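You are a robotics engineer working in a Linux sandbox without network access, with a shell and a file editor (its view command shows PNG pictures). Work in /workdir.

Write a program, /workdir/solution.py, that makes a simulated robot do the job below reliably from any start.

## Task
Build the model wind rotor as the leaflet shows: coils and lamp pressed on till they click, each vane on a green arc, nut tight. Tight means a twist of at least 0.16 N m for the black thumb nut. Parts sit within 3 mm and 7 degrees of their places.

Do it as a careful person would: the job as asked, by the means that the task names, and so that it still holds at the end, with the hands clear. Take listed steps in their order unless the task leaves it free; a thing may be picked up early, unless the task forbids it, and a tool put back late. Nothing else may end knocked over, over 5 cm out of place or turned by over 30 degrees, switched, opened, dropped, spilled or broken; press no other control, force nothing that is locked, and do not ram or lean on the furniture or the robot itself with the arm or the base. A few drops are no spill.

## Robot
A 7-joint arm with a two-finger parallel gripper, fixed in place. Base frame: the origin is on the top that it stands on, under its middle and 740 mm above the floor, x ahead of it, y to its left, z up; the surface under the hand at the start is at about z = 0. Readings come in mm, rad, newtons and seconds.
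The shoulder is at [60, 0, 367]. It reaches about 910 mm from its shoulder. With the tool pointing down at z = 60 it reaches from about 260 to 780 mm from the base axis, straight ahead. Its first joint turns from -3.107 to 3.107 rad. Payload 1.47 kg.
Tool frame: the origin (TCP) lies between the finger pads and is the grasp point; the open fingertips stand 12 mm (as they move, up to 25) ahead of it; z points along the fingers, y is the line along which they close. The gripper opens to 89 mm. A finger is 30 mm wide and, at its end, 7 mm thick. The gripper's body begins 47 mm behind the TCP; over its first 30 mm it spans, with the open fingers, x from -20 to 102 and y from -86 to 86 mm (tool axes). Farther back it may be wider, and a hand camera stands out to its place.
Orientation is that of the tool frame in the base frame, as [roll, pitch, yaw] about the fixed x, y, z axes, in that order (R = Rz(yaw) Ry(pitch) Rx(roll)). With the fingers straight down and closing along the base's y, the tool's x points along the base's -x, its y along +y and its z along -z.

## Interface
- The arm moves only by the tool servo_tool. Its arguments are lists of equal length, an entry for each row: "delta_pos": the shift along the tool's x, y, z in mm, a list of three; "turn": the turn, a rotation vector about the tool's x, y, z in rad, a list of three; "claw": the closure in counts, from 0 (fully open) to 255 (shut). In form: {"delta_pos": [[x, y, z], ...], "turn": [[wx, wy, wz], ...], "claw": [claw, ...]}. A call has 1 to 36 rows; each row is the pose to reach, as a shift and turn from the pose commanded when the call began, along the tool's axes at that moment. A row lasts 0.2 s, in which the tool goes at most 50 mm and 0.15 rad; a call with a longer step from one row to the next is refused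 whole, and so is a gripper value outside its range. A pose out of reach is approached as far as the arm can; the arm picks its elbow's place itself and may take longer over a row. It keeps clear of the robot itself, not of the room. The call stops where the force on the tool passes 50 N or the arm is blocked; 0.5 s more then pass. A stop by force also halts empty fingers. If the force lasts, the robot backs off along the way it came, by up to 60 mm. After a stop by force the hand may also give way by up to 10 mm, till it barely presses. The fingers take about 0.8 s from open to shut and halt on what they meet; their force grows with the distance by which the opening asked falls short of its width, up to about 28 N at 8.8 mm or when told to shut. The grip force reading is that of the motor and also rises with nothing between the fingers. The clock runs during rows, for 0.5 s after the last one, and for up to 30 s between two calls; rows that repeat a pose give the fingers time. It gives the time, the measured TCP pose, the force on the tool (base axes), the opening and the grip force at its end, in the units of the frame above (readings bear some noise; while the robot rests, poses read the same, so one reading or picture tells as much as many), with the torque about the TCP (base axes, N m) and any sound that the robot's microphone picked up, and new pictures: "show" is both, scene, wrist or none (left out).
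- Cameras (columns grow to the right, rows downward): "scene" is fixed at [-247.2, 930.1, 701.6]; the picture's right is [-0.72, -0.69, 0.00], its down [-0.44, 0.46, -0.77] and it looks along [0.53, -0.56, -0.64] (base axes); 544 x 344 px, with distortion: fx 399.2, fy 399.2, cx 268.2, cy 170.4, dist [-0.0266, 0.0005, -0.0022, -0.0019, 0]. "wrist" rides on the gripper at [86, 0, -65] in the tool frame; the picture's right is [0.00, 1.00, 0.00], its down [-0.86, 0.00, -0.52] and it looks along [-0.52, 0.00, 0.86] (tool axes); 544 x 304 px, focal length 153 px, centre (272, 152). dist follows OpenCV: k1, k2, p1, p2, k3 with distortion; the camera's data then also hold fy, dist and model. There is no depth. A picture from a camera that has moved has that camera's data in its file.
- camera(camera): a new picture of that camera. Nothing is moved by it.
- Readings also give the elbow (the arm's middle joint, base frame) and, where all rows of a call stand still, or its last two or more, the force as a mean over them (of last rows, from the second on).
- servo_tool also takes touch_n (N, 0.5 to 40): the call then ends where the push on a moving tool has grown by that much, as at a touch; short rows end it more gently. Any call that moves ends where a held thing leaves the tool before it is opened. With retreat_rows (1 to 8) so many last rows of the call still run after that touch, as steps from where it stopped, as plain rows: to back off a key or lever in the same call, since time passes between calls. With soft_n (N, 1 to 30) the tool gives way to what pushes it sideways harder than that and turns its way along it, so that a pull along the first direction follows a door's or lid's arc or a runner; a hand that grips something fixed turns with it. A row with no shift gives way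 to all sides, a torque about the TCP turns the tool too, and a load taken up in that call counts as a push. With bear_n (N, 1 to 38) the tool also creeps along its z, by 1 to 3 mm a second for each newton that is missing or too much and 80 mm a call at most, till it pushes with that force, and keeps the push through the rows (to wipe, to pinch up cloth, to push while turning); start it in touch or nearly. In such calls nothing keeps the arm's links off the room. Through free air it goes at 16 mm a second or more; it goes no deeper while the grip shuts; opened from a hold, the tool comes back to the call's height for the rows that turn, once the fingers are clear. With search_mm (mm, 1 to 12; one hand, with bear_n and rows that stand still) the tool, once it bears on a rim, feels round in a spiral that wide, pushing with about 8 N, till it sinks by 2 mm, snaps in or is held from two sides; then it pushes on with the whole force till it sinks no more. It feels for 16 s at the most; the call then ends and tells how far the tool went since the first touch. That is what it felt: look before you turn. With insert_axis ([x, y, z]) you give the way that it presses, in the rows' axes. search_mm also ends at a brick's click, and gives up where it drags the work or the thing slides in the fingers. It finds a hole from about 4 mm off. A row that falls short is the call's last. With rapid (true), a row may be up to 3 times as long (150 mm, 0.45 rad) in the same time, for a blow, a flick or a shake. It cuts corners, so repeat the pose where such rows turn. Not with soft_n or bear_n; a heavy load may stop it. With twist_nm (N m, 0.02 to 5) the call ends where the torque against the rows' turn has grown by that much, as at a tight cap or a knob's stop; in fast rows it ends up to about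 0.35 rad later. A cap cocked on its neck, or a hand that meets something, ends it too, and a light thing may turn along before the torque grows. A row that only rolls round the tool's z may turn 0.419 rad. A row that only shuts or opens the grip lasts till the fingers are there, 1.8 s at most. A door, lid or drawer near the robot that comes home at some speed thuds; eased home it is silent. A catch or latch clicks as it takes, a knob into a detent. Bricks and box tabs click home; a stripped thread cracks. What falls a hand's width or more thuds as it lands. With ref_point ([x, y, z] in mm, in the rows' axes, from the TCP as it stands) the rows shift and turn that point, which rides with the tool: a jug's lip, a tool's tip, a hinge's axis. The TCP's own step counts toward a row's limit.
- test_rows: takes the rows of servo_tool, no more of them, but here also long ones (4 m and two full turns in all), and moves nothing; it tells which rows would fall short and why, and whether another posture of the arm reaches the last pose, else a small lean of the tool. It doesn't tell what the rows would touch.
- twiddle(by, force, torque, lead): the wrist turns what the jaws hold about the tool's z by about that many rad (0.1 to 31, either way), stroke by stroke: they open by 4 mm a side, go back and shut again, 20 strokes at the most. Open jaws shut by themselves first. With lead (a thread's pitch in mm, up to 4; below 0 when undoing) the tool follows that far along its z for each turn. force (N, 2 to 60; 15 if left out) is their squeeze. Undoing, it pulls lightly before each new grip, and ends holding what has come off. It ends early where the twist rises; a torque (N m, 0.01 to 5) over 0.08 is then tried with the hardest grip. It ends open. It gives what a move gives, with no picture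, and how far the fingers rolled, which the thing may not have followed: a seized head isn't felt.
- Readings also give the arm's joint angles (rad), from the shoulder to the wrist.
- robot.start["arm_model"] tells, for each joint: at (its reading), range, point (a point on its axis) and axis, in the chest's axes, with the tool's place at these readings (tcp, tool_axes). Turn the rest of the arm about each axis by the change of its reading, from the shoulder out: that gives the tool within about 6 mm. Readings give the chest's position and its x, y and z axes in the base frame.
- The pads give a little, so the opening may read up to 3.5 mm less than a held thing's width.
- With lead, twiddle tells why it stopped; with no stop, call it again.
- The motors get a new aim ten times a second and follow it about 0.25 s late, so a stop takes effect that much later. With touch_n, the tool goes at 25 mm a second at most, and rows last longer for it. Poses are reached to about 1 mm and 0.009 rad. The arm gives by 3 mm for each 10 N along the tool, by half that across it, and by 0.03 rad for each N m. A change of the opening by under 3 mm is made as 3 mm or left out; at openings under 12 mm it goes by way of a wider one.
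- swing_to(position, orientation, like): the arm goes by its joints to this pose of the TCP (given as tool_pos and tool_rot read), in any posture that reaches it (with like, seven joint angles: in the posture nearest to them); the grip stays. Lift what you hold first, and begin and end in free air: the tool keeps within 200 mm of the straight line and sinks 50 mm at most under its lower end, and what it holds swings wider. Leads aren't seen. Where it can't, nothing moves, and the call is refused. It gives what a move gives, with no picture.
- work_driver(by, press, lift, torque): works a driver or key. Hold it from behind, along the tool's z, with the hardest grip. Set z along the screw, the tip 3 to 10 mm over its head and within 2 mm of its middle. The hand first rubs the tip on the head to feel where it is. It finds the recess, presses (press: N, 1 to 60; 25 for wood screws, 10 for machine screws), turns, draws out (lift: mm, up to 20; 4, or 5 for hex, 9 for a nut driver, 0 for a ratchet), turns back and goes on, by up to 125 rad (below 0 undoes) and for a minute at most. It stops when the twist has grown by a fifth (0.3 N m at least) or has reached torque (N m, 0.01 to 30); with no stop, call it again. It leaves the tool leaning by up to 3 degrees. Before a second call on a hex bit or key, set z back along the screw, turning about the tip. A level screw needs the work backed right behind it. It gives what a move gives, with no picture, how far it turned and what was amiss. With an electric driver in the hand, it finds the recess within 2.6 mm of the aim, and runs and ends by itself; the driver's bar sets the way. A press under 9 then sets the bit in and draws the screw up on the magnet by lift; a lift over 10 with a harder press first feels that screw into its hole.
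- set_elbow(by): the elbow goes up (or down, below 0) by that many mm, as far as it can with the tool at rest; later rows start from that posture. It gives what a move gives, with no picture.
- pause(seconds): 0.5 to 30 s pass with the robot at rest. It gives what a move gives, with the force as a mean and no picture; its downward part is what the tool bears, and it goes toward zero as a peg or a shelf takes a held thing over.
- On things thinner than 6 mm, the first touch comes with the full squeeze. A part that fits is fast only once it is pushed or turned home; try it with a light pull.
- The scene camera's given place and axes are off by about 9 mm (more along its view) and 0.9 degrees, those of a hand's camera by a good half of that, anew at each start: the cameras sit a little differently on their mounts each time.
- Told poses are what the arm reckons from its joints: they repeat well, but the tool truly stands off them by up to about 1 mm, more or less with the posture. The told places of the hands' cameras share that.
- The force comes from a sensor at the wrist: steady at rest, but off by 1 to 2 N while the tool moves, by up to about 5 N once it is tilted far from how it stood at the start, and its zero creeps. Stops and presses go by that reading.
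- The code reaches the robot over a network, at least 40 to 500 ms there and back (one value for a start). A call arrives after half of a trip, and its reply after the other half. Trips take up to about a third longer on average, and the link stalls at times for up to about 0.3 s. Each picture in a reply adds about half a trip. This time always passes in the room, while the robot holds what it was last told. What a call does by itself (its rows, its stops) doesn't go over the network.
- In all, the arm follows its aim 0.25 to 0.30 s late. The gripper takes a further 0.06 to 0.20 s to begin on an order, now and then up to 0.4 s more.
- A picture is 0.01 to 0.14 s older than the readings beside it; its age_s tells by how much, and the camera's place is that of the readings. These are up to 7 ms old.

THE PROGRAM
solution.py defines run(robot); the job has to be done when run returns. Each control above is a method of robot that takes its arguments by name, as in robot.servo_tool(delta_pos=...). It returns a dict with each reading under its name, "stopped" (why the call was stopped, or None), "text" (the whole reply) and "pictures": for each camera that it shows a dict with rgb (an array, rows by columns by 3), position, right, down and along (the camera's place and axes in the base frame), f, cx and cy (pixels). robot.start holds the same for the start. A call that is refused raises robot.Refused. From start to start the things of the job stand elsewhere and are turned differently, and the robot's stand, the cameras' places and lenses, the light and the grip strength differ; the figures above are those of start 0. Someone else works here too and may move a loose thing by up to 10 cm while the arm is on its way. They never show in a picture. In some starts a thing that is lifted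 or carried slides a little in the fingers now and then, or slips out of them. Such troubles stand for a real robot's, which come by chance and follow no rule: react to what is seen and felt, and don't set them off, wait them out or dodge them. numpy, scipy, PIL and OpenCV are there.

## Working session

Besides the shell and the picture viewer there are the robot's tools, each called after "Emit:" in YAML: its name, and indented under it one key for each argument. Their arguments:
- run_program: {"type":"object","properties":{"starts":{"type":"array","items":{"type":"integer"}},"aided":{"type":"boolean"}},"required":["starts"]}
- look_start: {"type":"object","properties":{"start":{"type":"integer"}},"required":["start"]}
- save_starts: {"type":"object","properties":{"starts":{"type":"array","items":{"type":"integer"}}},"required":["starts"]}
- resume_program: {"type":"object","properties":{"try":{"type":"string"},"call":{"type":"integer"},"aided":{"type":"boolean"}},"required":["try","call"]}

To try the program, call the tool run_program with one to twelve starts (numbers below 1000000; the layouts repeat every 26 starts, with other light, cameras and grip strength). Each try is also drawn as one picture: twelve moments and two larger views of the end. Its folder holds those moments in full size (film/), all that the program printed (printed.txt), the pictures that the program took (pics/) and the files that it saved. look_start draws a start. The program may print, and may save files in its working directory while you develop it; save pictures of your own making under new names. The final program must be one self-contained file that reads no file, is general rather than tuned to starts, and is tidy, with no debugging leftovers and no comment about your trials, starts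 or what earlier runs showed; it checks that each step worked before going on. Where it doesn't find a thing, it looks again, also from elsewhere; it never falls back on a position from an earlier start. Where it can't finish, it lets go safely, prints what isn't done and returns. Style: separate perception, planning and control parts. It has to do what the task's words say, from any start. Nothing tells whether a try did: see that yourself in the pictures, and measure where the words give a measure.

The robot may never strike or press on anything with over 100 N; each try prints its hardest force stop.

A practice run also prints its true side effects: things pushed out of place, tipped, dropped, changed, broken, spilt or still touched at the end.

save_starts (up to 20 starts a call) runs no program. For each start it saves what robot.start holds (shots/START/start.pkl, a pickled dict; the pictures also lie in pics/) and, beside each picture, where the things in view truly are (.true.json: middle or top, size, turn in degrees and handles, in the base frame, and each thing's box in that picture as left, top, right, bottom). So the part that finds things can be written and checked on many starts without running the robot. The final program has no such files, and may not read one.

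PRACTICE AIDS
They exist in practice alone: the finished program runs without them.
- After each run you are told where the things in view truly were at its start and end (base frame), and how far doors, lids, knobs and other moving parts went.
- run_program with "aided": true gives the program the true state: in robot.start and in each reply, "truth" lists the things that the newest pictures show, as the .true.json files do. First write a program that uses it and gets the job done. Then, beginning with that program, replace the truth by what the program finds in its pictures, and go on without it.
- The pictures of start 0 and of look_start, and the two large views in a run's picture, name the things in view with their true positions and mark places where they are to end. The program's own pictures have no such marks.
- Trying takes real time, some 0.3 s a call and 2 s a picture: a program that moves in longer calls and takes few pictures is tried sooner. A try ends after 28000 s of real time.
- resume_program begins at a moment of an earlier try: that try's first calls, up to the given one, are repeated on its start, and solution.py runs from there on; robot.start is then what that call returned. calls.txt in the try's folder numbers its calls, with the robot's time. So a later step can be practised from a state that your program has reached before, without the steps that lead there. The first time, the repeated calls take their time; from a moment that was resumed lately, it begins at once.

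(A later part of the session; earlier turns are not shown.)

```bash
cd /workdir && wc -l src/* && cat build.sh && diff -r src src_v8 | head -200
```

```text
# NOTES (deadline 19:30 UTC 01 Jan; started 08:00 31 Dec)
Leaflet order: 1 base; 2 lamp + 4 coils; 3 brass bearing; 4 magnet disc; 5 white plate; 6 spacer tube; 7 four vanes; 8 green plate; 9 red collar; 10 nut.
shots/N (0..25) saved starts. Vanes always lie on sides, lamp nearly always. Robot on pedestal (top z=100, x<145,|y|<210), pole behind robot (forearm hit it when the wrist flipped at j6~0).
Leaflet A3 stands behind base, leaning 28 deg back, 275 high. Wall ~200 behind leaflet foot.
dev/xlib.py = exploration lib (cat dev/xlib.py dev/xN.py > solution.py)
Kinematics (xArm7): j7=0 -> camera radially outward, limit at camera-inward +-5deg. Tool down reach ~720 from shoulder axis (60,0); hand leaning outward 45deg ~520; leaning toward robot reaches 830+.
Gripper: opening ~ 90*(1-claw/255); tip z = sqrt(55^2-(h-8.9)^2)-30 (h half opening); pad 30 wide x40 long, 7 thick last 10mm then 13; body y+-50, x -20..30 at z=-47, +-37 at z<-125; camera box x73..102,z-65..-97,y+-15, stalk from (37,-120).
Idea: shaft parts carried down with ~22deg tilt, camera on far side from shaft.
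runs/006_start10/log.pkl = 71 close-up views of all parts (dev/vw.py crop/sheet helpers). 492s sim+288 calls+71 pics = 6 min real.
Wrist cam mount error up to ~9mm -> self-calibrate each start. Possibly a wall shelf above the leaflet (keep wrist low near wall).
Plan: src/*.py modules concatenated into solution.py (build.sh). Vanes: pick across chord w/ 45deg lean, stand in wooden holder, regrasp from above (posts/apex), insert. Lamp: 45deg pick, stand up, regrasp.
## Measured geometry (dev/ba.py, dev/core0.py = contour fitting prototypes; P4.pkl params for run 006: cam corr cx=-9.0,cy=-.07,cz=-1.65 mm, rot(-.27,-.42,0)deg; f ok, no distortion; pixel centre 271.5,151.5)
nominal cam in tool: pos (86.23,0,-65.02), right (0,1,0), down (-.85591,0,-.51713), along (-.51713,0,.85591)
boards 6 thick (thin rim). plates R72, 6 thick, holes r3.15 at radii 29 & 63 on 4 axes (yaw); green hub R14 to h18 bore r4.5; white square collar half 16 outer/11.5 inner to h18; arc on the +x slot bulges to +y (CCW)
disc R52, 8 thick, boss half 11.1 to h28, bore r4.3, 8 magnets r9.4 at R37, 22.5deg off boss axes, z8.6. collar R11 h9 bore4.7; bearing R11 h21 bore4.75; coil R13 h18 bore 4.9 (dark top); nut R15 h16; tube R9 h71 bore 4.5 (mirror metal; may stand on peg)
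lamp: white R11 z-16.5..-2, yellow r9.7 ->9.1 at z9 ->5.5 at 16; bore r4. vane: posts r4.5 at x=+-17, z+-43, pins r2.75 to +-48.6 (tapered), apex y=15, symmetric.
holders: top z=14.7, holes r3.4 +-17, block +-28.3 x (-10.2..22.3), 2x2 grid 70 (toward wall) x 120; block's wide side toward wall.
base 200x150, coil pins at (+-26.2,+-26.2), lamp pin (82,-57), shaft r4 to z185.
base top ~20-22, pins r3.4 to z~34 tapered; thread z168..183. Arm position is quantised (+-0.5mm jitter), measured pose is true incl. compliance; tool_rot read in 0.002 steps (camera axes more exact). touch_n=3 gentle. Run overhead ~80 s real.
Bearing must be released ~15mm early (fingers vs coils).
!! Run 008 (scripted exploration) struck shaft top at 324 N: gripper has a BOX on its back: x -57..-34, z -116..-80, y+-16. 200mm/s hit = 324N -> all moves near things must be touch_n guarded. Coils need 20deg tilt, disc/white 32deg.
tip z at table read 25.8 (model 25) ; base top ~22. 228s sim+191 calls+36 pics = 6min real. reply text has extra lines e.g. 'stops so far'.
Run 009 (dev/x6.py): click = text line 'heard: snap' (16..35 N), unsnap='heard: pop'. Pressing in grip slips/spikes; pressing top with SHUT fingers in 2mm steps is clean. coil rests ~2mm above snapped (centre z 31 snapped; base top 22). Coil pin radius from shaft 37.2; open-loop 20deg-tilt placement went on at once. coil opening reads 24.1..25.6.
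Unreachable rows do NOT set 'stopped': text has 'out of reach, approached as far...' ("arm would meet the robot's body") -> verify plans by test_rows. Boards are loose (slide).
Stand (same in base frame at all starts): x -125..145, y -125..215, z 60..100; pole (-85,170) r32. Shelf: underside z~650, front edge 80 in front of leaflet foot.
## Design
a_geometry, b_parts (Shape models), c_perception (View, Chart=top-down multi-view map + template match, contour fit), d_planning (analytic IK j3=0, clearance, route), e_control (Arm), f_task. Lines with '#DBG' are stripped for the final build.
Looks with vertical tool (wide FOV), pre-grasp picture verifies, in-hand picture detects slides. Lamp: tilted grasp straight onto its pin, release, press w/ shut fingers. relocate() when no feasible grasp.
   187 src/a_geometry.py
   238 src/b_parts.py
   183 src/c_perception.py
   445 src/c_search.py
   208 src/d_planning.py
   311 src/d_qgrips.py
    59 src/dbg.py
   125 src/e_control.py
   437 src/e_worker.py
   383 src/f_task.py
  2576 total
#!/bin/bash
# build.sh : debug build;  build.sh RUN START STEP : resume build (prints the call number);  build.sh final
cd /workdir
L="src/a_geometry.py src/dbg.py $(ls src/[b-z]_*.py)"
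if [ "$1" = final ]; then cat ${L/src\/dbg.py/} | grep -v '#DBG' | sed 's/ if not DBG.resume else None//' > solution.py
else cat $L > solution.py
  if [ -n "$3" ]; then python3 dev/resume.py "$@"; fi
fi
python3 -c "import solution" && wc -l solution.py
diff -r src/b_parts.py src_v8/b_parts.py
146,147c146,147
< def vane_shapes():
<     """Two posts with a pin at each end and a bent wall between them that bulges toward y; and its two ends alone."""
---
> def vane_shape():
>     """Two posts with a pin at each end, and a bent wall between them that bulges toward y."""
151c151
<     sides, rims, hollows = [Flank((bend, 2 - VANE_END), (bend, VANE_END - 2), centre, GREEN, facing=0.35)], [], []
---
>     edges = [Flank((bend, 2 - VANE_END), (bend, VANE_END - 2), centre, GREEN, facing=0.35)]
153,155c153,154
<     for end in EZ, -EZ:
<         rims += [Edge(centre + wall * radius + end * VANE_END, np.cross(EZ, wall), end, GREEN) for radius in (bend, bend - 2)]
<         hollows.append(Edge(centre + wall * (bend - 2) + end * VANE_END, np.cross(EZ, wall), -wall, LIGHT))
---
>     for end, radius in itertools.product((EZ, -EZ), (bend, bend - 2)):
>         edges.append(Edge(centre + wall * radius + end * VANE_END, np.cross(EZ, wall), end, GREEN))
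158c157
<         sides.append(Flank((POST_RADIUS, 2 - VANE_END), (POST_RADIUS, VANE_END - 2), post, GREEN))
---
>         edges.append(Flank((POST_RADIUS, 2 - VANE_END), (POST_RADIUS, VANE_END - 2), post, GREEN))
160,162c159,161
<             rims.append(Edge(post + around * POST_RADIUS + s * EZ * VANE_END, np.cross(EZ, around), s * EZ, GREEN))
<             sides.append(Flank((2.8, s * (VANE_END + 2.2) - 2), (2.8, s * (VANE_END + 2.2) + 2), post, GREEN))
<     return Shape("vane", solids, sides + rims), Shape("vane's ends", solids, rims + hollows)
---
>             edges.append(Edge(post + around * POST_RADIUS + s * EZ * VANE_END, np.cross(EZ, around), s * EZ, GREEN))
>             edges.append(Flank((2.8, s * (VANE_END + 2.2) - 2), (2.8, s * (VANE_END + 2.2) + 2), post, GREEN))
>     return Shape("vane", solids, edges)
214c213
< BASE, (VANE, VANE_ENDS) = base_shape(), vane_shapes()
---
> BASE, VANE = base_shape(), vane_shape()
diff -r src/c_search.py src_v8/c_search.py
247,263d246
< def hanging_vane(load, view, others):
<     """The pose in the tool's frame of a vane that is held by its top; only its ends show whether it has slid or tipped."""
<     def trial(slide, tip, give):
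<         seen = Thing(VANE_ENDS, turned(shifted(ends.pose, -EZ * slide), frame[:, 1] * tip * DEG, ends.middle + EZ * 15))
<         fit([seen], [view], give, (3, 2, 1.5), others, frame=frame)
<         return agreement(seen, view, others), inverse(view.tool) @ shifted(seen.pose, -blur)
< 
<     ends, frame = Thing(VANE_ENDS, view.tool @ load.pose), axes_from(EZ, view.tool[:3, 0])
<     blur = 2.5 * unit(ends.top - view.eye)  # blur makes it look that much farther off
<     ends.pose = shifted(ends.pose, blur)
<     if len(view.outline(ends, others)[0]) < len(view.outline(ends)[0]) - 1:
<         return load.pose
<     trials = [trial(slide, tip, [1, 0.5, 3, 0.004, 0.05, 0.03]) for slide in (0, 4, 8, 12) for tip in (0, 4, -4, 8, -8)]
<     score, pose = max(trials, key=lambda found: found[0])
<     return pose if score > max(0.45, trial(0, 0, [1, 0.5, 1, 0.004, 0.004, 0.004])[0] + 0.12) else load.pose
< 
< 
diff -r src/d_qgrips.py src_v8/d_qgrips.py
45c45
< TOP_GRIPS = [Grip(20, lean, -9 * math.tan(lean * DEG), VANE_END - 18, 0, side, abs(abs(lean) - 12) / 60 + side / 400,
---
> TOP_GRIPS = [Grip(20, lean, -9 * math.tan(lean * DEG), VANE_END - 18, 0, side, abs(abs(lean) - 12) / 60,
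diff -r src/e_worker.py src_v8/e_worker.py
268c268
<                 self.check_load([view], self.load.grip not in TOP_GRIPS)
---
>                 self.check_load([view], self.load.grip not in TOP_GRIPS)  # a vane that hangs straight down doesn't tip
323c323
<             home = max(2.4, np.median(heights) - 4.4 if len(heights) > 2 else 0)
---
>             home = max(2.4, np.median(heights) - 3.8 if len(heights) > 2 else 0)
328,330c328,331
<     def stand(self, target):
<         """Sets a vane that is held by its posts into a holder; it may tip on the way, which only a look tells."""
<         probes = self.plug(target, CHORD_PROBES)
---
>     def plant(self, target):
>         """Sets a vane's pins into their holes; held by its posts, it may tip on the way, which only a look tells."""
>         from_top = self.load.grip in TOP_GRIPS
>         probes = self.plug(target, TOP_PROBES if from_top else CHORD_PROBES)
332c333
<             raise Setback("the vane's pins didn't find the holder")
---
>             raise Setback("the vane's pins didn't find their holes")
334c335
<         if probes > 1 and settle(VANE, [target], [self.view()], [2, 2, 0.3, 0.002, 0.002, 0.02], reach=3)[0] < 0.4:
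---
>         if probes > 1 and not from_top and settle(VANE, [target], [self.view()], [2, 2, 0.3, 0.002, 0.002, 0.02], reach=3)[0] < 0.4:
337,347d337
<     def plant(self, target):
<         """Sets a vane that is held by its top into its holes; if it misses them, looks how it sits in the fingers."""
<         if not self.plug(target, TOP_PROBES[:1]):
<             self.arm.feel(shifted(self.arm.aim, EZ * 12), 8)
<             DBG.tag = 'hanging'  #DBG
<             self.load.pose = hanging_vane(self.load, self.view(), self.scene.screens(Thing(VANE, target)))
<             off = inverse(self.load.as_taken) @ self.load.pose; DBG.note(load=self.load.pose); DBG.say('hanging', place_of(off), rotvec(off) / DEG, DBG.error(Thing(VANE, self.arm.pose @ self.load.pose)))  #DBG
<             self.hover(target, self.height_over(target))
<             if not self.plug(target, TOP_PROBES):
<                 raise Setback("the vane's pins didn't find their holes")
< 
390,391d379
<         elif self.load.grip in TOP_GRIPS:
<             self.plant(target)
393c381
<             self.stand(target)
---
>             self.plant(target)
```

```bash
cd /workdir; cat dev/mock.py; ./build.sh
```

```text
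import os
# flow/planning test with a kinematic stand-in for the robot and perception stubbed out
exec(open('/workdir/dev/lib.py').read())
NM={v.name:v for v in list(globals().values()) if isinstance(v,Shape)}
class Mock:
    class Refused(Exception): pass
    def __init__(s):
        st=pickle.load(open('/workdir/shots/0/start.pkl','rb')); s.start=st; s.T=make_pose(st['tool_pos'],Rotation.from_euler('xyz',st['tool_rot']).as_matrix()); s.o=89; s.t=0; s.n=0
        s.pic=st['pictures']['wrist']; s.mount=inverse(s.T)@told_pose(s.pic); s.w=0
    def rep(s,text=''):
        s.n+=1; q=posture(s.T)
        return {'time':round(s.t,1),'tool_pos':place_of(s.T),'tool_rot':Rotation.from_matrix(s.T[:3,:3]).as_euler('xyz'),'ft_force':[0,0,0],'torque':[0,0,0],'opening':s.o,'joint angles':np.zeros(7) if q is None else q,'text':text,'stopped':None}
    def servo_tool(s,delta_pos,turn,claw,**k):
        if sys._getframe(5).f_code.co_name=='start_nut' and k.get('touch_n')==3 and delta_pos[-1][2]<-3: return s.rep()
        s.T=s.T@make_pose(delta_pos[-1],rotation(turn[-1])); s.t+=.2*len(claw)+.8
        f=sys._getframe(); 
        while f and f.f_code.co_name not in('seize','press'): f=f.f_back
        if claw[-1]<255: s.w=0
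        elif f and f.f_code.co_name=='seize': s.w=f.f_locals['grip'].width
        s.o=max(s.w,90*(1-claw[-1]/255)); return s.rep('heard: snap' if f and f.f_code.co_name=='press' else '')
    def test_rows(s,**k): return {}
    def twiddle(s,**k): s.T=shifted(s.T,-EZ*6); return dict(s.rep(),stopped='torque asked',**{'fingers rolled':40})
    def pause(s,**k): return s.rep()
    def swing_to(s,position,orientation,like): s.T=make_pose(position,Rotation.from_euler('xyz',orientation).as_matrix()); s.t+=2; return s.rep()
    def camera(s,camera):
        P=s.T@s.mount; return {'pictures':{'wrist':dict(s.pic,position=P[:3,3],right=P[:3,0],down=P[:3,1],along=P[:3,2])}}
def fit(*a,**k): pass
def agreement(*a): return .8
def credit(*a): return .8
def calibrate(*a): return True
def face_base(*a): pass
def held_pose(h,*a): return h.pose
def take_white(*a): pass
def settle(shape,poses,*a,**k): return .8,Thing(shape,poses[0])
def close_fit(thing,*a): return (.8 if thing in sys._getframe(2).f_locals["scene"].things else .6),Thing(thing.shape,thing.pose)
def candidates(*a): return []
def track(*a): return None
def rotor_turn(*a): return np.eye(4)
def find_leaflet(v,sc): return [t for t in WORLD if t.shape is LEAFLET][0]
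def take_stock(v,sc,w,*a): sc.things+=[Thing(t.shape,t.pose) for t in WORLD if t.shape in w and not sc.all(t.shape)]
def one(s):
    global WORLD
    import signal; signal.signal(signal.SIGALRM,lambda *a:(_ for _ in ()).throw(TimeoutError())); signal.alarm(int(os.environ.get("T",150)))
    WORLD=W[s]; DBG.lines.clear(); DBG.log.clear(); m=Mock(); t=time.time(); DBG.save=lambda:0
    import io,contextlib; o=io.StringIO()
    with contextlib.redirect_stdout(o):
        try: run(m)
        except TimeoutError: print('TIMEOUT')
    pickle.dump(DBG.points,open(f'/tmp/mock{s}.pkl','wb')); DBG.points={}
    signal.alarm(0); open(f'/tmp/mock{s}.txt','w').write('\n'.join(DBG.lines))
    print(s,'cpu %.0f sim %.0f calls %d pics %d noroute %d'%(time.time()-t,m.t,m.n,len(DBG.log),sum('no route' in l for l in DBG.lines)),' | '.join(o.getvalue().split('\n'))[:300],flush=True)
W=worlds()
if __name__=='__main__':
    from multiprocessing import Pool
    with Pool(2) as p: p.map(one,[int(a) for a in sys.argv[1:]] or sorted(W),1)
2576 solution.py
```

```bash
cd /workdir && cat src/e_worker.py
```

```text
MOST_MOVE, MOST_DRAG = 110, 60  # how far someone else may move a thing, and the hand a board
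LOOKALIKES = {COIL: NUT, NUT: COIL, LAMP: BEARING, BEARING: LAMP}


class Load(Thing):
    """A part in the hand, posed in the tool's frame, with its grip and the goal it was taken for."""

    def __init__(self, shape, pose, grip, goal):
        super().__init__(shape, pose)
        self.as_taken, self.grip, self.goal = pose, grip, goal


class Worker:
    """The skills that the job is made of: going, looking, taking and putting."""

    def __init__(self, robot):
        self.arm, self.scene = Arm(robot), Scene()
        self.load, self.last_seen, self.phantoms = None, {}, []
        self.camera = Camera(robot.start["pictures"]["wrist"], self.arm.pose) if not DBG.resume else None

    # ---- going

    def glide(self, goal):
        """Goes straight to the pose, feeling its way where the room is tight."""
        arm = self.arm
        way = steps(arm.aim, goal, 15, 0.1) if max(np.divide(difference(arm.aim, goal), (1, 0.01))) > 1 else []
        speed = 40 if goal[2, 3] < arm.aim[2, 3] - 10 else 120
        for roomy, poses in itertools.groupby(way, lambda pose: self.scene.is_free([pose], arm.opening, self.load, 14)):
            *_, last = poses
            if not (arm.follow([last], speed) if roomy else arm.feel(last, 7)):
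                DBG.say('STOPPED', roomy, place_of(arm.pose), arm.pose[:3, 0], arm.pose[:3, 2], place_of(goal), arm.force, DBG.nearest(self.scene, arm.pose, arm.opening, self.load))  #DBG
                raise Setback("the arm was stopped on its way")

    def go(self, goal, may_unwind=True):
        """Goes to the pose, and tells whether there was a way."""
        arm = self.arm
        shift, turn = difference(arm.aim, goal)
        way = steps(arm.aim, goal, 15, 0.1)
        if shift < 100 and turn < 0.7 and self.scene.is_free(way, arm.opening, self.load, 6) and arm.reaches(way):
            self.glide(goal)
            return True
        route = self.scene.route(arm.aim, goal, arm.opening, self.load)
        if route is None:
            DBG.say('no route', place_of(goal), DBG.why(self.scene, arm.aim, goal, arm.opening, self.load))  #DBG
            return False
        way_out, legs, (corner, _) = route
        for pose in way_out:
            self.glide(pose)
        if may_unwind and self.unwind():
            return self.go(goal, False)
        if not all(arm.cross(leg) for leg in legs) or not arm.reaches([corner, goal]):
            return False
        self.glide(corner)
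        self.glide(goal)
        return True

    def unwind(self):
        """Brings the elbow up again if the arm has swung it aside, and tells whether it had."""
        arm = self.arm
        usual = posture(arm.aim)
        if usual is None or abs(arm.joints - usual)[2:5].max() < 1.2:
            return False
        for way_out in self.scene.exits(arm.aim, arm.opening, self.load)[:3]:
            if arm.reaches(list(way_out)):
                self.glide(way_out[1])
        DBG.say('UNWIND', arm.joints, usual, len(self.scene.way_back(arm.joints, arm.opening, self.load)))  #DBG
        for joints in self.scene.way_back(arm.joints, arm.opening, self.load)[1::2]:
            with contextlib.suppress(arm.robot.Refused):
                arm.swing(arm_chain(joints)[1], joints)
                DBG.say('unwound', arm.joints)  #DBG
        return True

    def back_off(self):
        """Goes back the way the tool came, till it has some room."""
        arm = self.arm
        for pose in [shifted(arm.pose, EZ * 12)] + arm.trail[::-1] + [make_pose(at_height(place_of(arm.trail[0]), CEILING), arm.trail[0])]:
            if pose[2, 3] > arm.pose[2, 3] - 1:
                arm.feel(pose, 12)
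                if self.scene.is_free([arm.pose], arm.opening, self.load, 6):
                    return

    # ---- looking

    def view(self):
        return View(self.camera, self.arm.picture(), self.arm.opening)

    def held_in(self, views):
        return [Thing(self.load.shape, view.tool @ self.load.pose) for view in views if self.load]

    def look(self, point, height, count, offset=45):
        """Views of the point from different sides."""
        views = []
        for least in [80 * DEG] * count + [25 * DEG] * count:
            for pose in viewpoints(point, height, offset, self.arm.joints) if len(views) < count else ():
                if (all(difference(pose, view.tool)[1] > least for view in views)
                        and self.scene.is_free([pose], self.arm.opening, self.load, ROUTE_MARGIN + 2) and self.go(pose)):
                    views.append(self.view())
                    break
        if not views and point[2] + height < 270:
            return self.look(point, height + 50, count, offset)
        if not views:
            raise Setback("there is no place to look from")
        return views

    def sweep(self):
        """Views of the whole table from high up."""
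        arm, views = self.arm, []
        side, here = math.copysign(math.pi / 2, -arm.joints[6]), azimuth(place_of(arm.pose) - SHOULDER)

        def post(angle):
            return tool_down(at_height(SHOULDER + heading(angle) * (420 if angle > 1.4 else 380), 290), angle + side)

        if arm.pose[2, 3] > 250 and not self.scene.all(BASE):
            arm.cross([post(here)])
        for angle in np.arange(100, -126, -25)[::1 if here > -0.2 else -1] * DEG:
            if self.go(post(angle)):
                views.append(self.view())
        return views

    def forget(self, thing):
        self.scene.things.remove(thing)
        self.last_seen[thing.shape] = thing.middle

    def inspect(self, thing):
        """Looks closely at a loose thing, corrects what is known of it, and tells whether it is what it seemed."""
        scene, supposed = self.scene, thing.shape
        DBG.tag = 'inspect'  #DBG
        views, others = self.look(thing.top - EZ * 6, 60, 2), scene.screens(thing)
        for board in scene.all(VANE_BOARD, DISC_BOARD):
            if thing.gap(board, 30) < 30:
                self.refit(board, board, views)
        standing = thing.pose if thing.upright else make_pose(at_height(thing.middle, scene.floor(thing.middle)))
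        guesses = [thing, Thing(LOOKALIKES[supposed], standing)] if supposed in LOOKALIKES else [thing]
        score, seen = max((close_fit(guess, views, others) for guess in guesses), key=lambda found: found[0])
        DBG.say('inspect', thing.shape.name, '->', seen.shape.name, score, seen.middle, seen.middle - thing.middle, 'level' if seen.level else '', DBG.error(seen))  #DBG
        DBG.note(thing=seen.pose, shape=seen.shape.name)  #DBG
        if score < 0.33 or norm(seen.middle - thing.middle) > 40:
            self.forget(thing)
            return False
        thing.shape, thing.pose, thing.views, thing.credit = seen.shape, seen.pose, views, score
        if seen.shape is not supposed and len(scene.all(seen.shape)) > KIT.count(seen.shape):
            surplus = min(scene.loose(seen.shape), key=lambda other: (other.credit, apart(other.middle, thing.middle)))
            surplus.shape, surplus.views, surplus.credit = supposed, [], 0.0
            if surplus is thing:
                scene.things.remove(thing)
                return False
        scene.rest(thing)
        self.check_round(thing.middle, 90, views, thing)
        return seen.shape is supposed

    def check_round(self, point, radius, views, spared=None):
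        """Corrects the poses of the loose parts and the vanes round a point, and finds vanes that have moved."""
        scene = self.scene
        for thing in scene.loose(*GRIPS) + scene.built(VANE):
            others = scene.screens(thing)
            clear = [view for view in views if view.shows(thing.points, others).mean() > 0.6]
            if clear and thing is not spared and apart(thing.middle, point) < radius:
                score, seen = settle(thing.shape, [thing.pose], clear, FLAT if thing.level else FREE, others)
                if score < .5 or norm(seen.middle - thing.middle) > 3: DBG.say('round', thing.shape.name, len(clear), score, seen.middle - thing.middle, DBG.error(seen))  #DBG
                if spared and thing.views and score > 0.45 and norm(seen.middle - thing.middle) < 2.5:
                    continue
                thing.views = []
                if score < 0.25 or thing.shape is VANE and not thing.upright and (score < 0.4 or norm(seen.middle - thing.middle) > 7):
                    self.forget(thing)
                elif len(clear) > 1 and score > 0.45 and not thing.carrier:
                    thing.pose = seen.pose
                    scene.rest(thing)
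        take_stock(views, scene, 4 * [VANE])

    def refit(self, thing, mark, views):
        """Follows a thing that may have been nudged, by the edges of a mark on it; tells whether the mark is seen."""
        others = self.scene.screens(thing) + self.held_in(views)
        seen = Thing(mark.shape, mark.pose)
        fit([seen], views, FLAT * [0.2, 0.2, 1, 1, 1, 0.02 if mark.shape is VANE_HOLES else 0.2], (6, 4, 3, 2, 1.5), others)
        score = credit(seen, views, others)
        DBG.say('refit', mark.shape.name, credit(mark, views, others), score, seen.middle - mark.middle, wrap(yaw_of(seen.pose) - yaw_of(mark.pose)) / DEG, DBG.error(seen))  #DBG
        if score > max(0.45, credit(mark, views, others) + 0.04 * min(3, norm(seen.middle - mark.middle))):
            self.scene.shift(thing, seen.pose @ inverse(mark.pose))
        return score > 0.33

    def follow(self, thing, views):
        """Follows the base or a board that may have been slid; tells whether it is seen."""
        riders = self.scene.built(*KIT) if thing.shape is BASE else []
        motion = track([thing] + riders, views, MOST_MOVE if thing.shape is BASE else MOST_DRAG)
        if motion is not None:
            self.scene.drag(thing, motion)
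        return self.refit(thing, thing, views)

    def check_base(self):
        """Looks where the base is now, and returns the views."""
        base = self.scene.all(BASE)[0]
        DBG.tag = 'review'  #DBG
        for height, count in (140, 2), (210, 3), (150, 3):
            views, before = self.look(at_height(base.middle, 80), height, count), base.middle
            if self.follow(base, views) and apart(base.middle, before) < 10:
                return views
        raise Setback("the base isn't where it was")

    # ---- taking and putting

    def seize(self, grasp):
        """Shuts the fingers on a thing, and tells whether the arm could get there."""
        arm, thing, grip, others = self.arm, grasp.thing, grasp.grip, self.scene.screens(grasp.thing)
        arm.open_to(grasp.opening)
        if not self.go(grasp.above(45)) or not arm.reaches([grasp.pose]):
            return False
        DBG.tag = 'pre'  #DBG
        view = self.view()
        fit([thing], thing.views + [view], FLAT if thing.level else FREE, (3, 2, 1.5), others)
        DBG.say('pre', agreement(thing, view, others), DBG.error(thing), arm.joints, 'cost', grasp.cost, grip.cost)  #DBG
        DBG.note(thing=thing.pose, shape=thing.shape.name)  #DBG
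        if agreement(thing, view, others) < 0.2 and view.shows(thing.points, others).mean() > 0.5:
            thing.views = []
            raise Surprise(f"the {thing.shape.name} is no longer where it was")
        pose = grasp.pose
        arm.trim(grasp.above(40))
        if not (arm.feel(grasp.above(4), 3) and arm.feel(grasp.above(0 if thing.upright else -2), 3, 8)):
            DBG.say('touched', place_of(arm.pose) - place_of(pose), arm.force)  #DBG
            if arm.pose[2, 3] - pose[2, 3] > 3.5:
                raise Setback(f"the fingers met something on their way to the {thing.shape.name}")
            arm.move(shifted(arm.pose, EZ * 0.7))
        off = inverse(arm.pose) @ pose
        grasp.held = make_pose(place_of(off) * [1, 0, 1], rotation(rotvec(off) * EY)) @ inverse(grip.pose)
        arm.open_to(0)
        DBG.say('gripped', arm.opening, place_of(off), arm.force)  #DBG
        if not grip.width - 4.5 < arm.opening < grasp.opening - PLAY + 2.5:
            if arm.opening < grip.width / 2:
                self.forget(thing)
                self.phantoms.append(thing.middle)
            arm.open_to(max(grasp.opening, arm.opening + PLAY))
            raise Setback(f"the fingers missed the {thing.shape.name}")
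        return True

    def take(self, grasp, goal):
        """Takes a thing up, and tells whether the arm could get there."""
        if not self.seize(grasp):
            return False
        self.scene.things.remove(grasp.thing)
        for neighbour in self.scene.screens(grasp.thing):
            neighbour.views = []
        self.load, self.arm.holds = Load(grasp.thing.shape, grasp.held, grasp.grip, goal), grasp.grip.width
        self.lift()
        return True

    def lift(self):
        """Raises the load till it is clear of what it lay on or sat round."""
        arm = self.arm
        ends = column(arm.aim, range(25, 200, 10))
        end = next((pose for pose in ends if self.scene.room(Thing(self.load.shape, pose @ self.load.pose), 4) >= 4), ends[0])
        if not arm.feel(end, 15):
            raise Setback(f"the {self.load.shape.name} didn't come up")

    def check_load(self, views, may_tip):
        """Corrects the load's pose if the views show that it has slid in the fingers."""
        others = self.scene.screens(self.held_in(views)[0])
        self.load.pose = held_pose(self.load, views, others, may_tip and self.load.shape.size > 30)

    def bring(self, goal):
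        """Carries the load to just above where it meets the goal, and returns the pose at which it is to end."""
        arm, anchor = self.arm, goal.anchor
        for _, seat in itertools.islice(goal.ranked(self.scene, self.load, arm.holds + PLAY), 6):
            end = anchor.pose @ seat @ inverse(self.load.pose)
            if self.go(shifted(end, EZ * (goal.rise + 10))):
                DBG.tag = 'over'  #DBG
                view = self.view()
                self.check_load([view], self.load.grip not in TOP_GRIPS)
                if anchor.shape is VANE_BOARD:
                    self.refit(anchor, Thing(VANE_HOLES, anchor.pose @ seat), [view])
                elif anchor.shape is not TABLE and not self.refit(anchor, anchor, [view]) and len(self.scene.mishaps) < 2:
                    raise Setback(f"the {anchor.shape.name} isn't where it was")
                descent = column(anchor.pose @ seat @ inverse(self.load.pose), np.linspace(goal.rise, goal.drop, 6))
                if self.scene.is_free(descent, arm.opening, None, 0.1) and arm.reaches(descent):
                    self.hover(anchor.pose @ seat, goal.rise + 4)
                    return anchor.pose @ seat
                DBG.say('descent not free', [DBG.nearest(self.scene, p, arm.opening) for p in descent])  #DBG
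        raise Setback(f"there is no way to the {self.load.shape.name}'s place")

    def hover(self, target, height):
        self.arm.trim(shifted(target, EZ * height) @ inverse(self.load.pose))

    def height_over(self, target):
        return (self.arm.pose @ self.load.pose)[2, 3] - target[2, 3]

    def sink(self, target, height, force, speed=25):
        """Lowers the load to that high above the target, and tells whether it got there untouched."""
        arm = self.arm
        free = arm.feel(shifted(arm.aim, EZ * (height - self.height_over(target))), force, speed)
        DBG.say('sink', height, free, place_of(arm.pose @ self.load.pose) - place_of(target), arm.force)  #DBG
        return free

    def enter(self, target, height, leeway, twists=(0, 0)):
        """Lowers the load to that height, give or take the leeway; where it is held up, feels for the way."""
        for twist in twists:
            if twist:
                self.hover(target @ spin(EZ * twist * DEG), self.height_over(target) + 3)
            before = math.inf
            while self.height_over(target) < before - 6:
                before = self.height_over(target)
                self.sink(target, height - 1.5, 3, 25 if before > height + 30 else 10)
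                if self.height_over(target) > height + leeway:
                    self.arm.search(6, 4)
                    DBG.say('search', place_of(self.arm.pose @ self.load.pose) - place_of(target), self.arm.force)  #DBG
                if self.height_over(target) <= height + leeway:
                    return
        raise Setback(f"the {self.load.shape.name} didn't go on")

    def plug(self, target, offsets):
        """Sets the load down at one offset after another; returns how many it took till the pins went home, else 0."""
        def probe(offset):
            if heights:
                self.arm.feel(shifted(self.arm.aim, EZ * (PIN_LENGTH + 2)), 8)
                self.hover(target @ offset, self.height_over(target))
            for force in 3, 7:
                if self.height_over(target) > 1.2:
                    self.sink(target, -2, force, 8)
            return self.height_over(target)

        heights = []
        for offset in offsets:
            heights.append(probe(offset))
            home = max(2.4, np.median(heights) - 4.4 if len(heights) > 2 else 0)
            if heights[-1] < home or min(heights) < home and probe(offsets[np.argmin(heights)]) < home:
                return len(heights)
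        return 0

    def stand(self, target):
        """Sets a vane that is held by its posts into a holder; it may tip on the way, which only a look tells."""
        probes = self.plug(target, CHORD_PROBES)
        if not probes:
            raise Setback("the vane's pins didn't find the holder")
        DBG.tag = 'seated'  #DBG
        if probes > 1 and settle(VANE, [target], [self.view()], [2, 2, 0.3, 0.002, 0.002, 0.02], reach=3)[0] < 0.4:
            raise Setback("the vane doesn't stand in its holder")

    def plant(self, target):
        """Sets a vane that is held by its top into its holes; if it misses them, looks how it sits in the fingers."""
        if not self.plug(target, TOP_PROBES[:1]):
            self.arm.feel(shifted(self.arm.aim, EZ * 12), 8)
            DBG.tag = 'hanging'  #DBG
            self.load.pose = hanging_vane(self.load, self.view(), self.scene.screens(Thing(VANE, target)))
            off = inverse(self.load.as_taken) @ self.load.pose; DBG.note(load=self.load.pose); DBG.say('hanging', place_of(off), rotvec(off) / DEG, DBG.error(Thing(VANE, self.arm.pose @ self.load.pose)))  #DBG
            self.hover(target, self.height_over(target))
            if not self.plug(target, TOP_PROBES):
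                raise Setback("the vane's pins didn't find their holes")

    def cap(self, target):
        """Lowers the green plate along the shaft onto the vanes' pins; between tries, looks how it sits in the fingers."""
        self.enter(target, PIN_LENGTH + 6, 4)
        target = make_pose(at_height(place_of(self.arm.pose @ self.load.pose), target[2, 3]), target)
        for count in 1, 5, len(PLATE_PROBES):
            if self.plug(target, PLATE_PROBES[:count]):
                return
            self.arm.search(6, 2)
            if self.height_over(target) < 2.4:
                return
            self.arm.feel(shifted(self.arm.aim, EZ * (PIN_LENGTH + 2)), 8)
            self.check_load([self.view()], True)
            self.hover(target, self.height_over(target))
        raise Setback("the green plate didn't go on the vanes' pins")

    def release(self, pose, ease=0.8):
        """Lets go of the load, which is to come to rest at this pose, and rises clear of it."""
        arm, thing = self.arm, Thing(self.load.shape, pose)
        arm.send([shifted(arm.pose, EZ * ease)])
        opening, arm.holds, self.load = arm.holds + PLAY, 0, None
        self.scene.things.append(thing)
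        arm.open_to(opening)
        self.rise_from(thing)
        return thing

    def rise_from(self, thing):
        arm = self.arm
        tips = carry(arm.pose, [(x, 0, finger_tip(arm.opening)) for x in (15, -15)])[:, 2].min()
        if not arm.feel(shifted(arm.aim, EZ * max(10, thing.top[2] - tips + 10)), 7):
            raise Setback("the fingers caught on something")

    def put(self, goal):
        """Puts the load on one of the goal's seats, and returns it as a thing of the scene."""
        target, shape = self.bring(goal), self.load.shape
        if goal.anchor is self.scene.table:
            self.sink(target, -8, 3)
        elif shape is WHITE_PLATE:
            self.enter(target, 25, 8)
            self.hover(target, self.height_over(target))
            self.enter(target, 0, 6, (0, 1.5, -1.5, 3, -3))
        elif shape is GREEN_PLATE:
            self.cap(target)
        elif self.load.grip in TOP_GRIPS:
            self.plant(target)
        elif shape is VANE:
            self.stand(target)
        else:
            self.enter(target, goal.drop, 2.7 if goal.rise < 20 else 7)
        return self.release(target)

    def pull(self, thing):
        """Slides a thing to a handier place under the shut fingers, and tells whether there was a way to."""
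        arm = self.arm
        for pose, shift in pulls(self.scene, thing):
            arm.open_to(0)
            if self.go(shifted(pose, EZ * 15)) and arm.reaches([pose, shifted(pose, shift)]):
                DBG.say('pull', place_of(pose), pose[:3, 2], shift)  #DBG
                arm.feel(shifted(pose, -EZ * 22), 3)
                start = shifted(arm.pose, -EZ * 2)
                arm.send([start])
                DBG.say('pressing', place_of(arm.pose) - place_of(pose), arm.force)  #DBG
                arm.feel(shifted(start, shift), 15)
                DBG.say('pulled', place_of(arm.pose) - place_of(pose), arm.force)  #DBG
                thing.pose, thing.views = shifted(thing.pose, at_height(place_of(arm.pose) - place_of(start), 0)), []
                self.rise_from(thing)
                return True
        return False

    def press(self, thing):
        """Presses the thing down with shut fingers till it clicks."""
        arm, top = self.arm, shifted(thing.pose, EZ * (thing.shape.height + 2))
        poses = [(finger.cost, top @ turn @ finger.pose) for finger in PRESSING for turn in turns(24)]
        options = best_first(poses, lambda pose: 0.3 * difference(arm.pose, pose)[1] + effort(self.scene, column(pose, (-3, 15)), 0, [thing]))
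        arm.open_to(0)
        for pose in itertools.islice(options, 6):
            if self.go(shifted(pose, EZ * 8)) and arm.reaches([shifted(pose, -EZ * 15)]):
                break
        else:
            raise Setback(f"there is no way to press the {thing.shape.name}")
        arm.trim(shifted(pose, EZ * 4))
        rest = arm.force
        arm.feel(shifted(pose, -EZ * 5), 3)
        while not arm.clicks and arm.force[2] - rest[2] < 42 and arm.pose[2, 3] > pose[2, 3] - 6:
            sideways = 0.7 * (place_of(pose) - place_of(arm.pose)) + 0.1 * (arm.force - rest)
            if not arm.send([shifted(arm.aim, at_height(sideways, -1.5))]):
                break
        DBG.say('press', place_of(arm.pose) - place_of(pose), arm.force - rest, pose[2, 2])  #DBG
        arm.move(shifted(pose, EZ * 15), 50)
        if not arm.clicks:
            raise Setback(f"the {thing.shape.name} didn't click")
```

```bash
cd /workdir && sed -i 's/^def take_white(\*a): pass/def take_white(*a): pass\ndef hanging_vane(h,*a): return h.pose/' dev/mock.py && T=200 OMP_NUM_THREADS=1 timeout 300 python3 dev/mock.py 4
```

```text
4 cpu 47 sim 1093 calls 594 pics 134 noroute 0 The rotor is built. | 
```

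```bash
cd /workdir && ls runs | tail -3 && wc -l solution.py && grep -c hanging_vane solution.py
```

```text
030_start126
030_start127
030_start128
2576 solution.py
2
```

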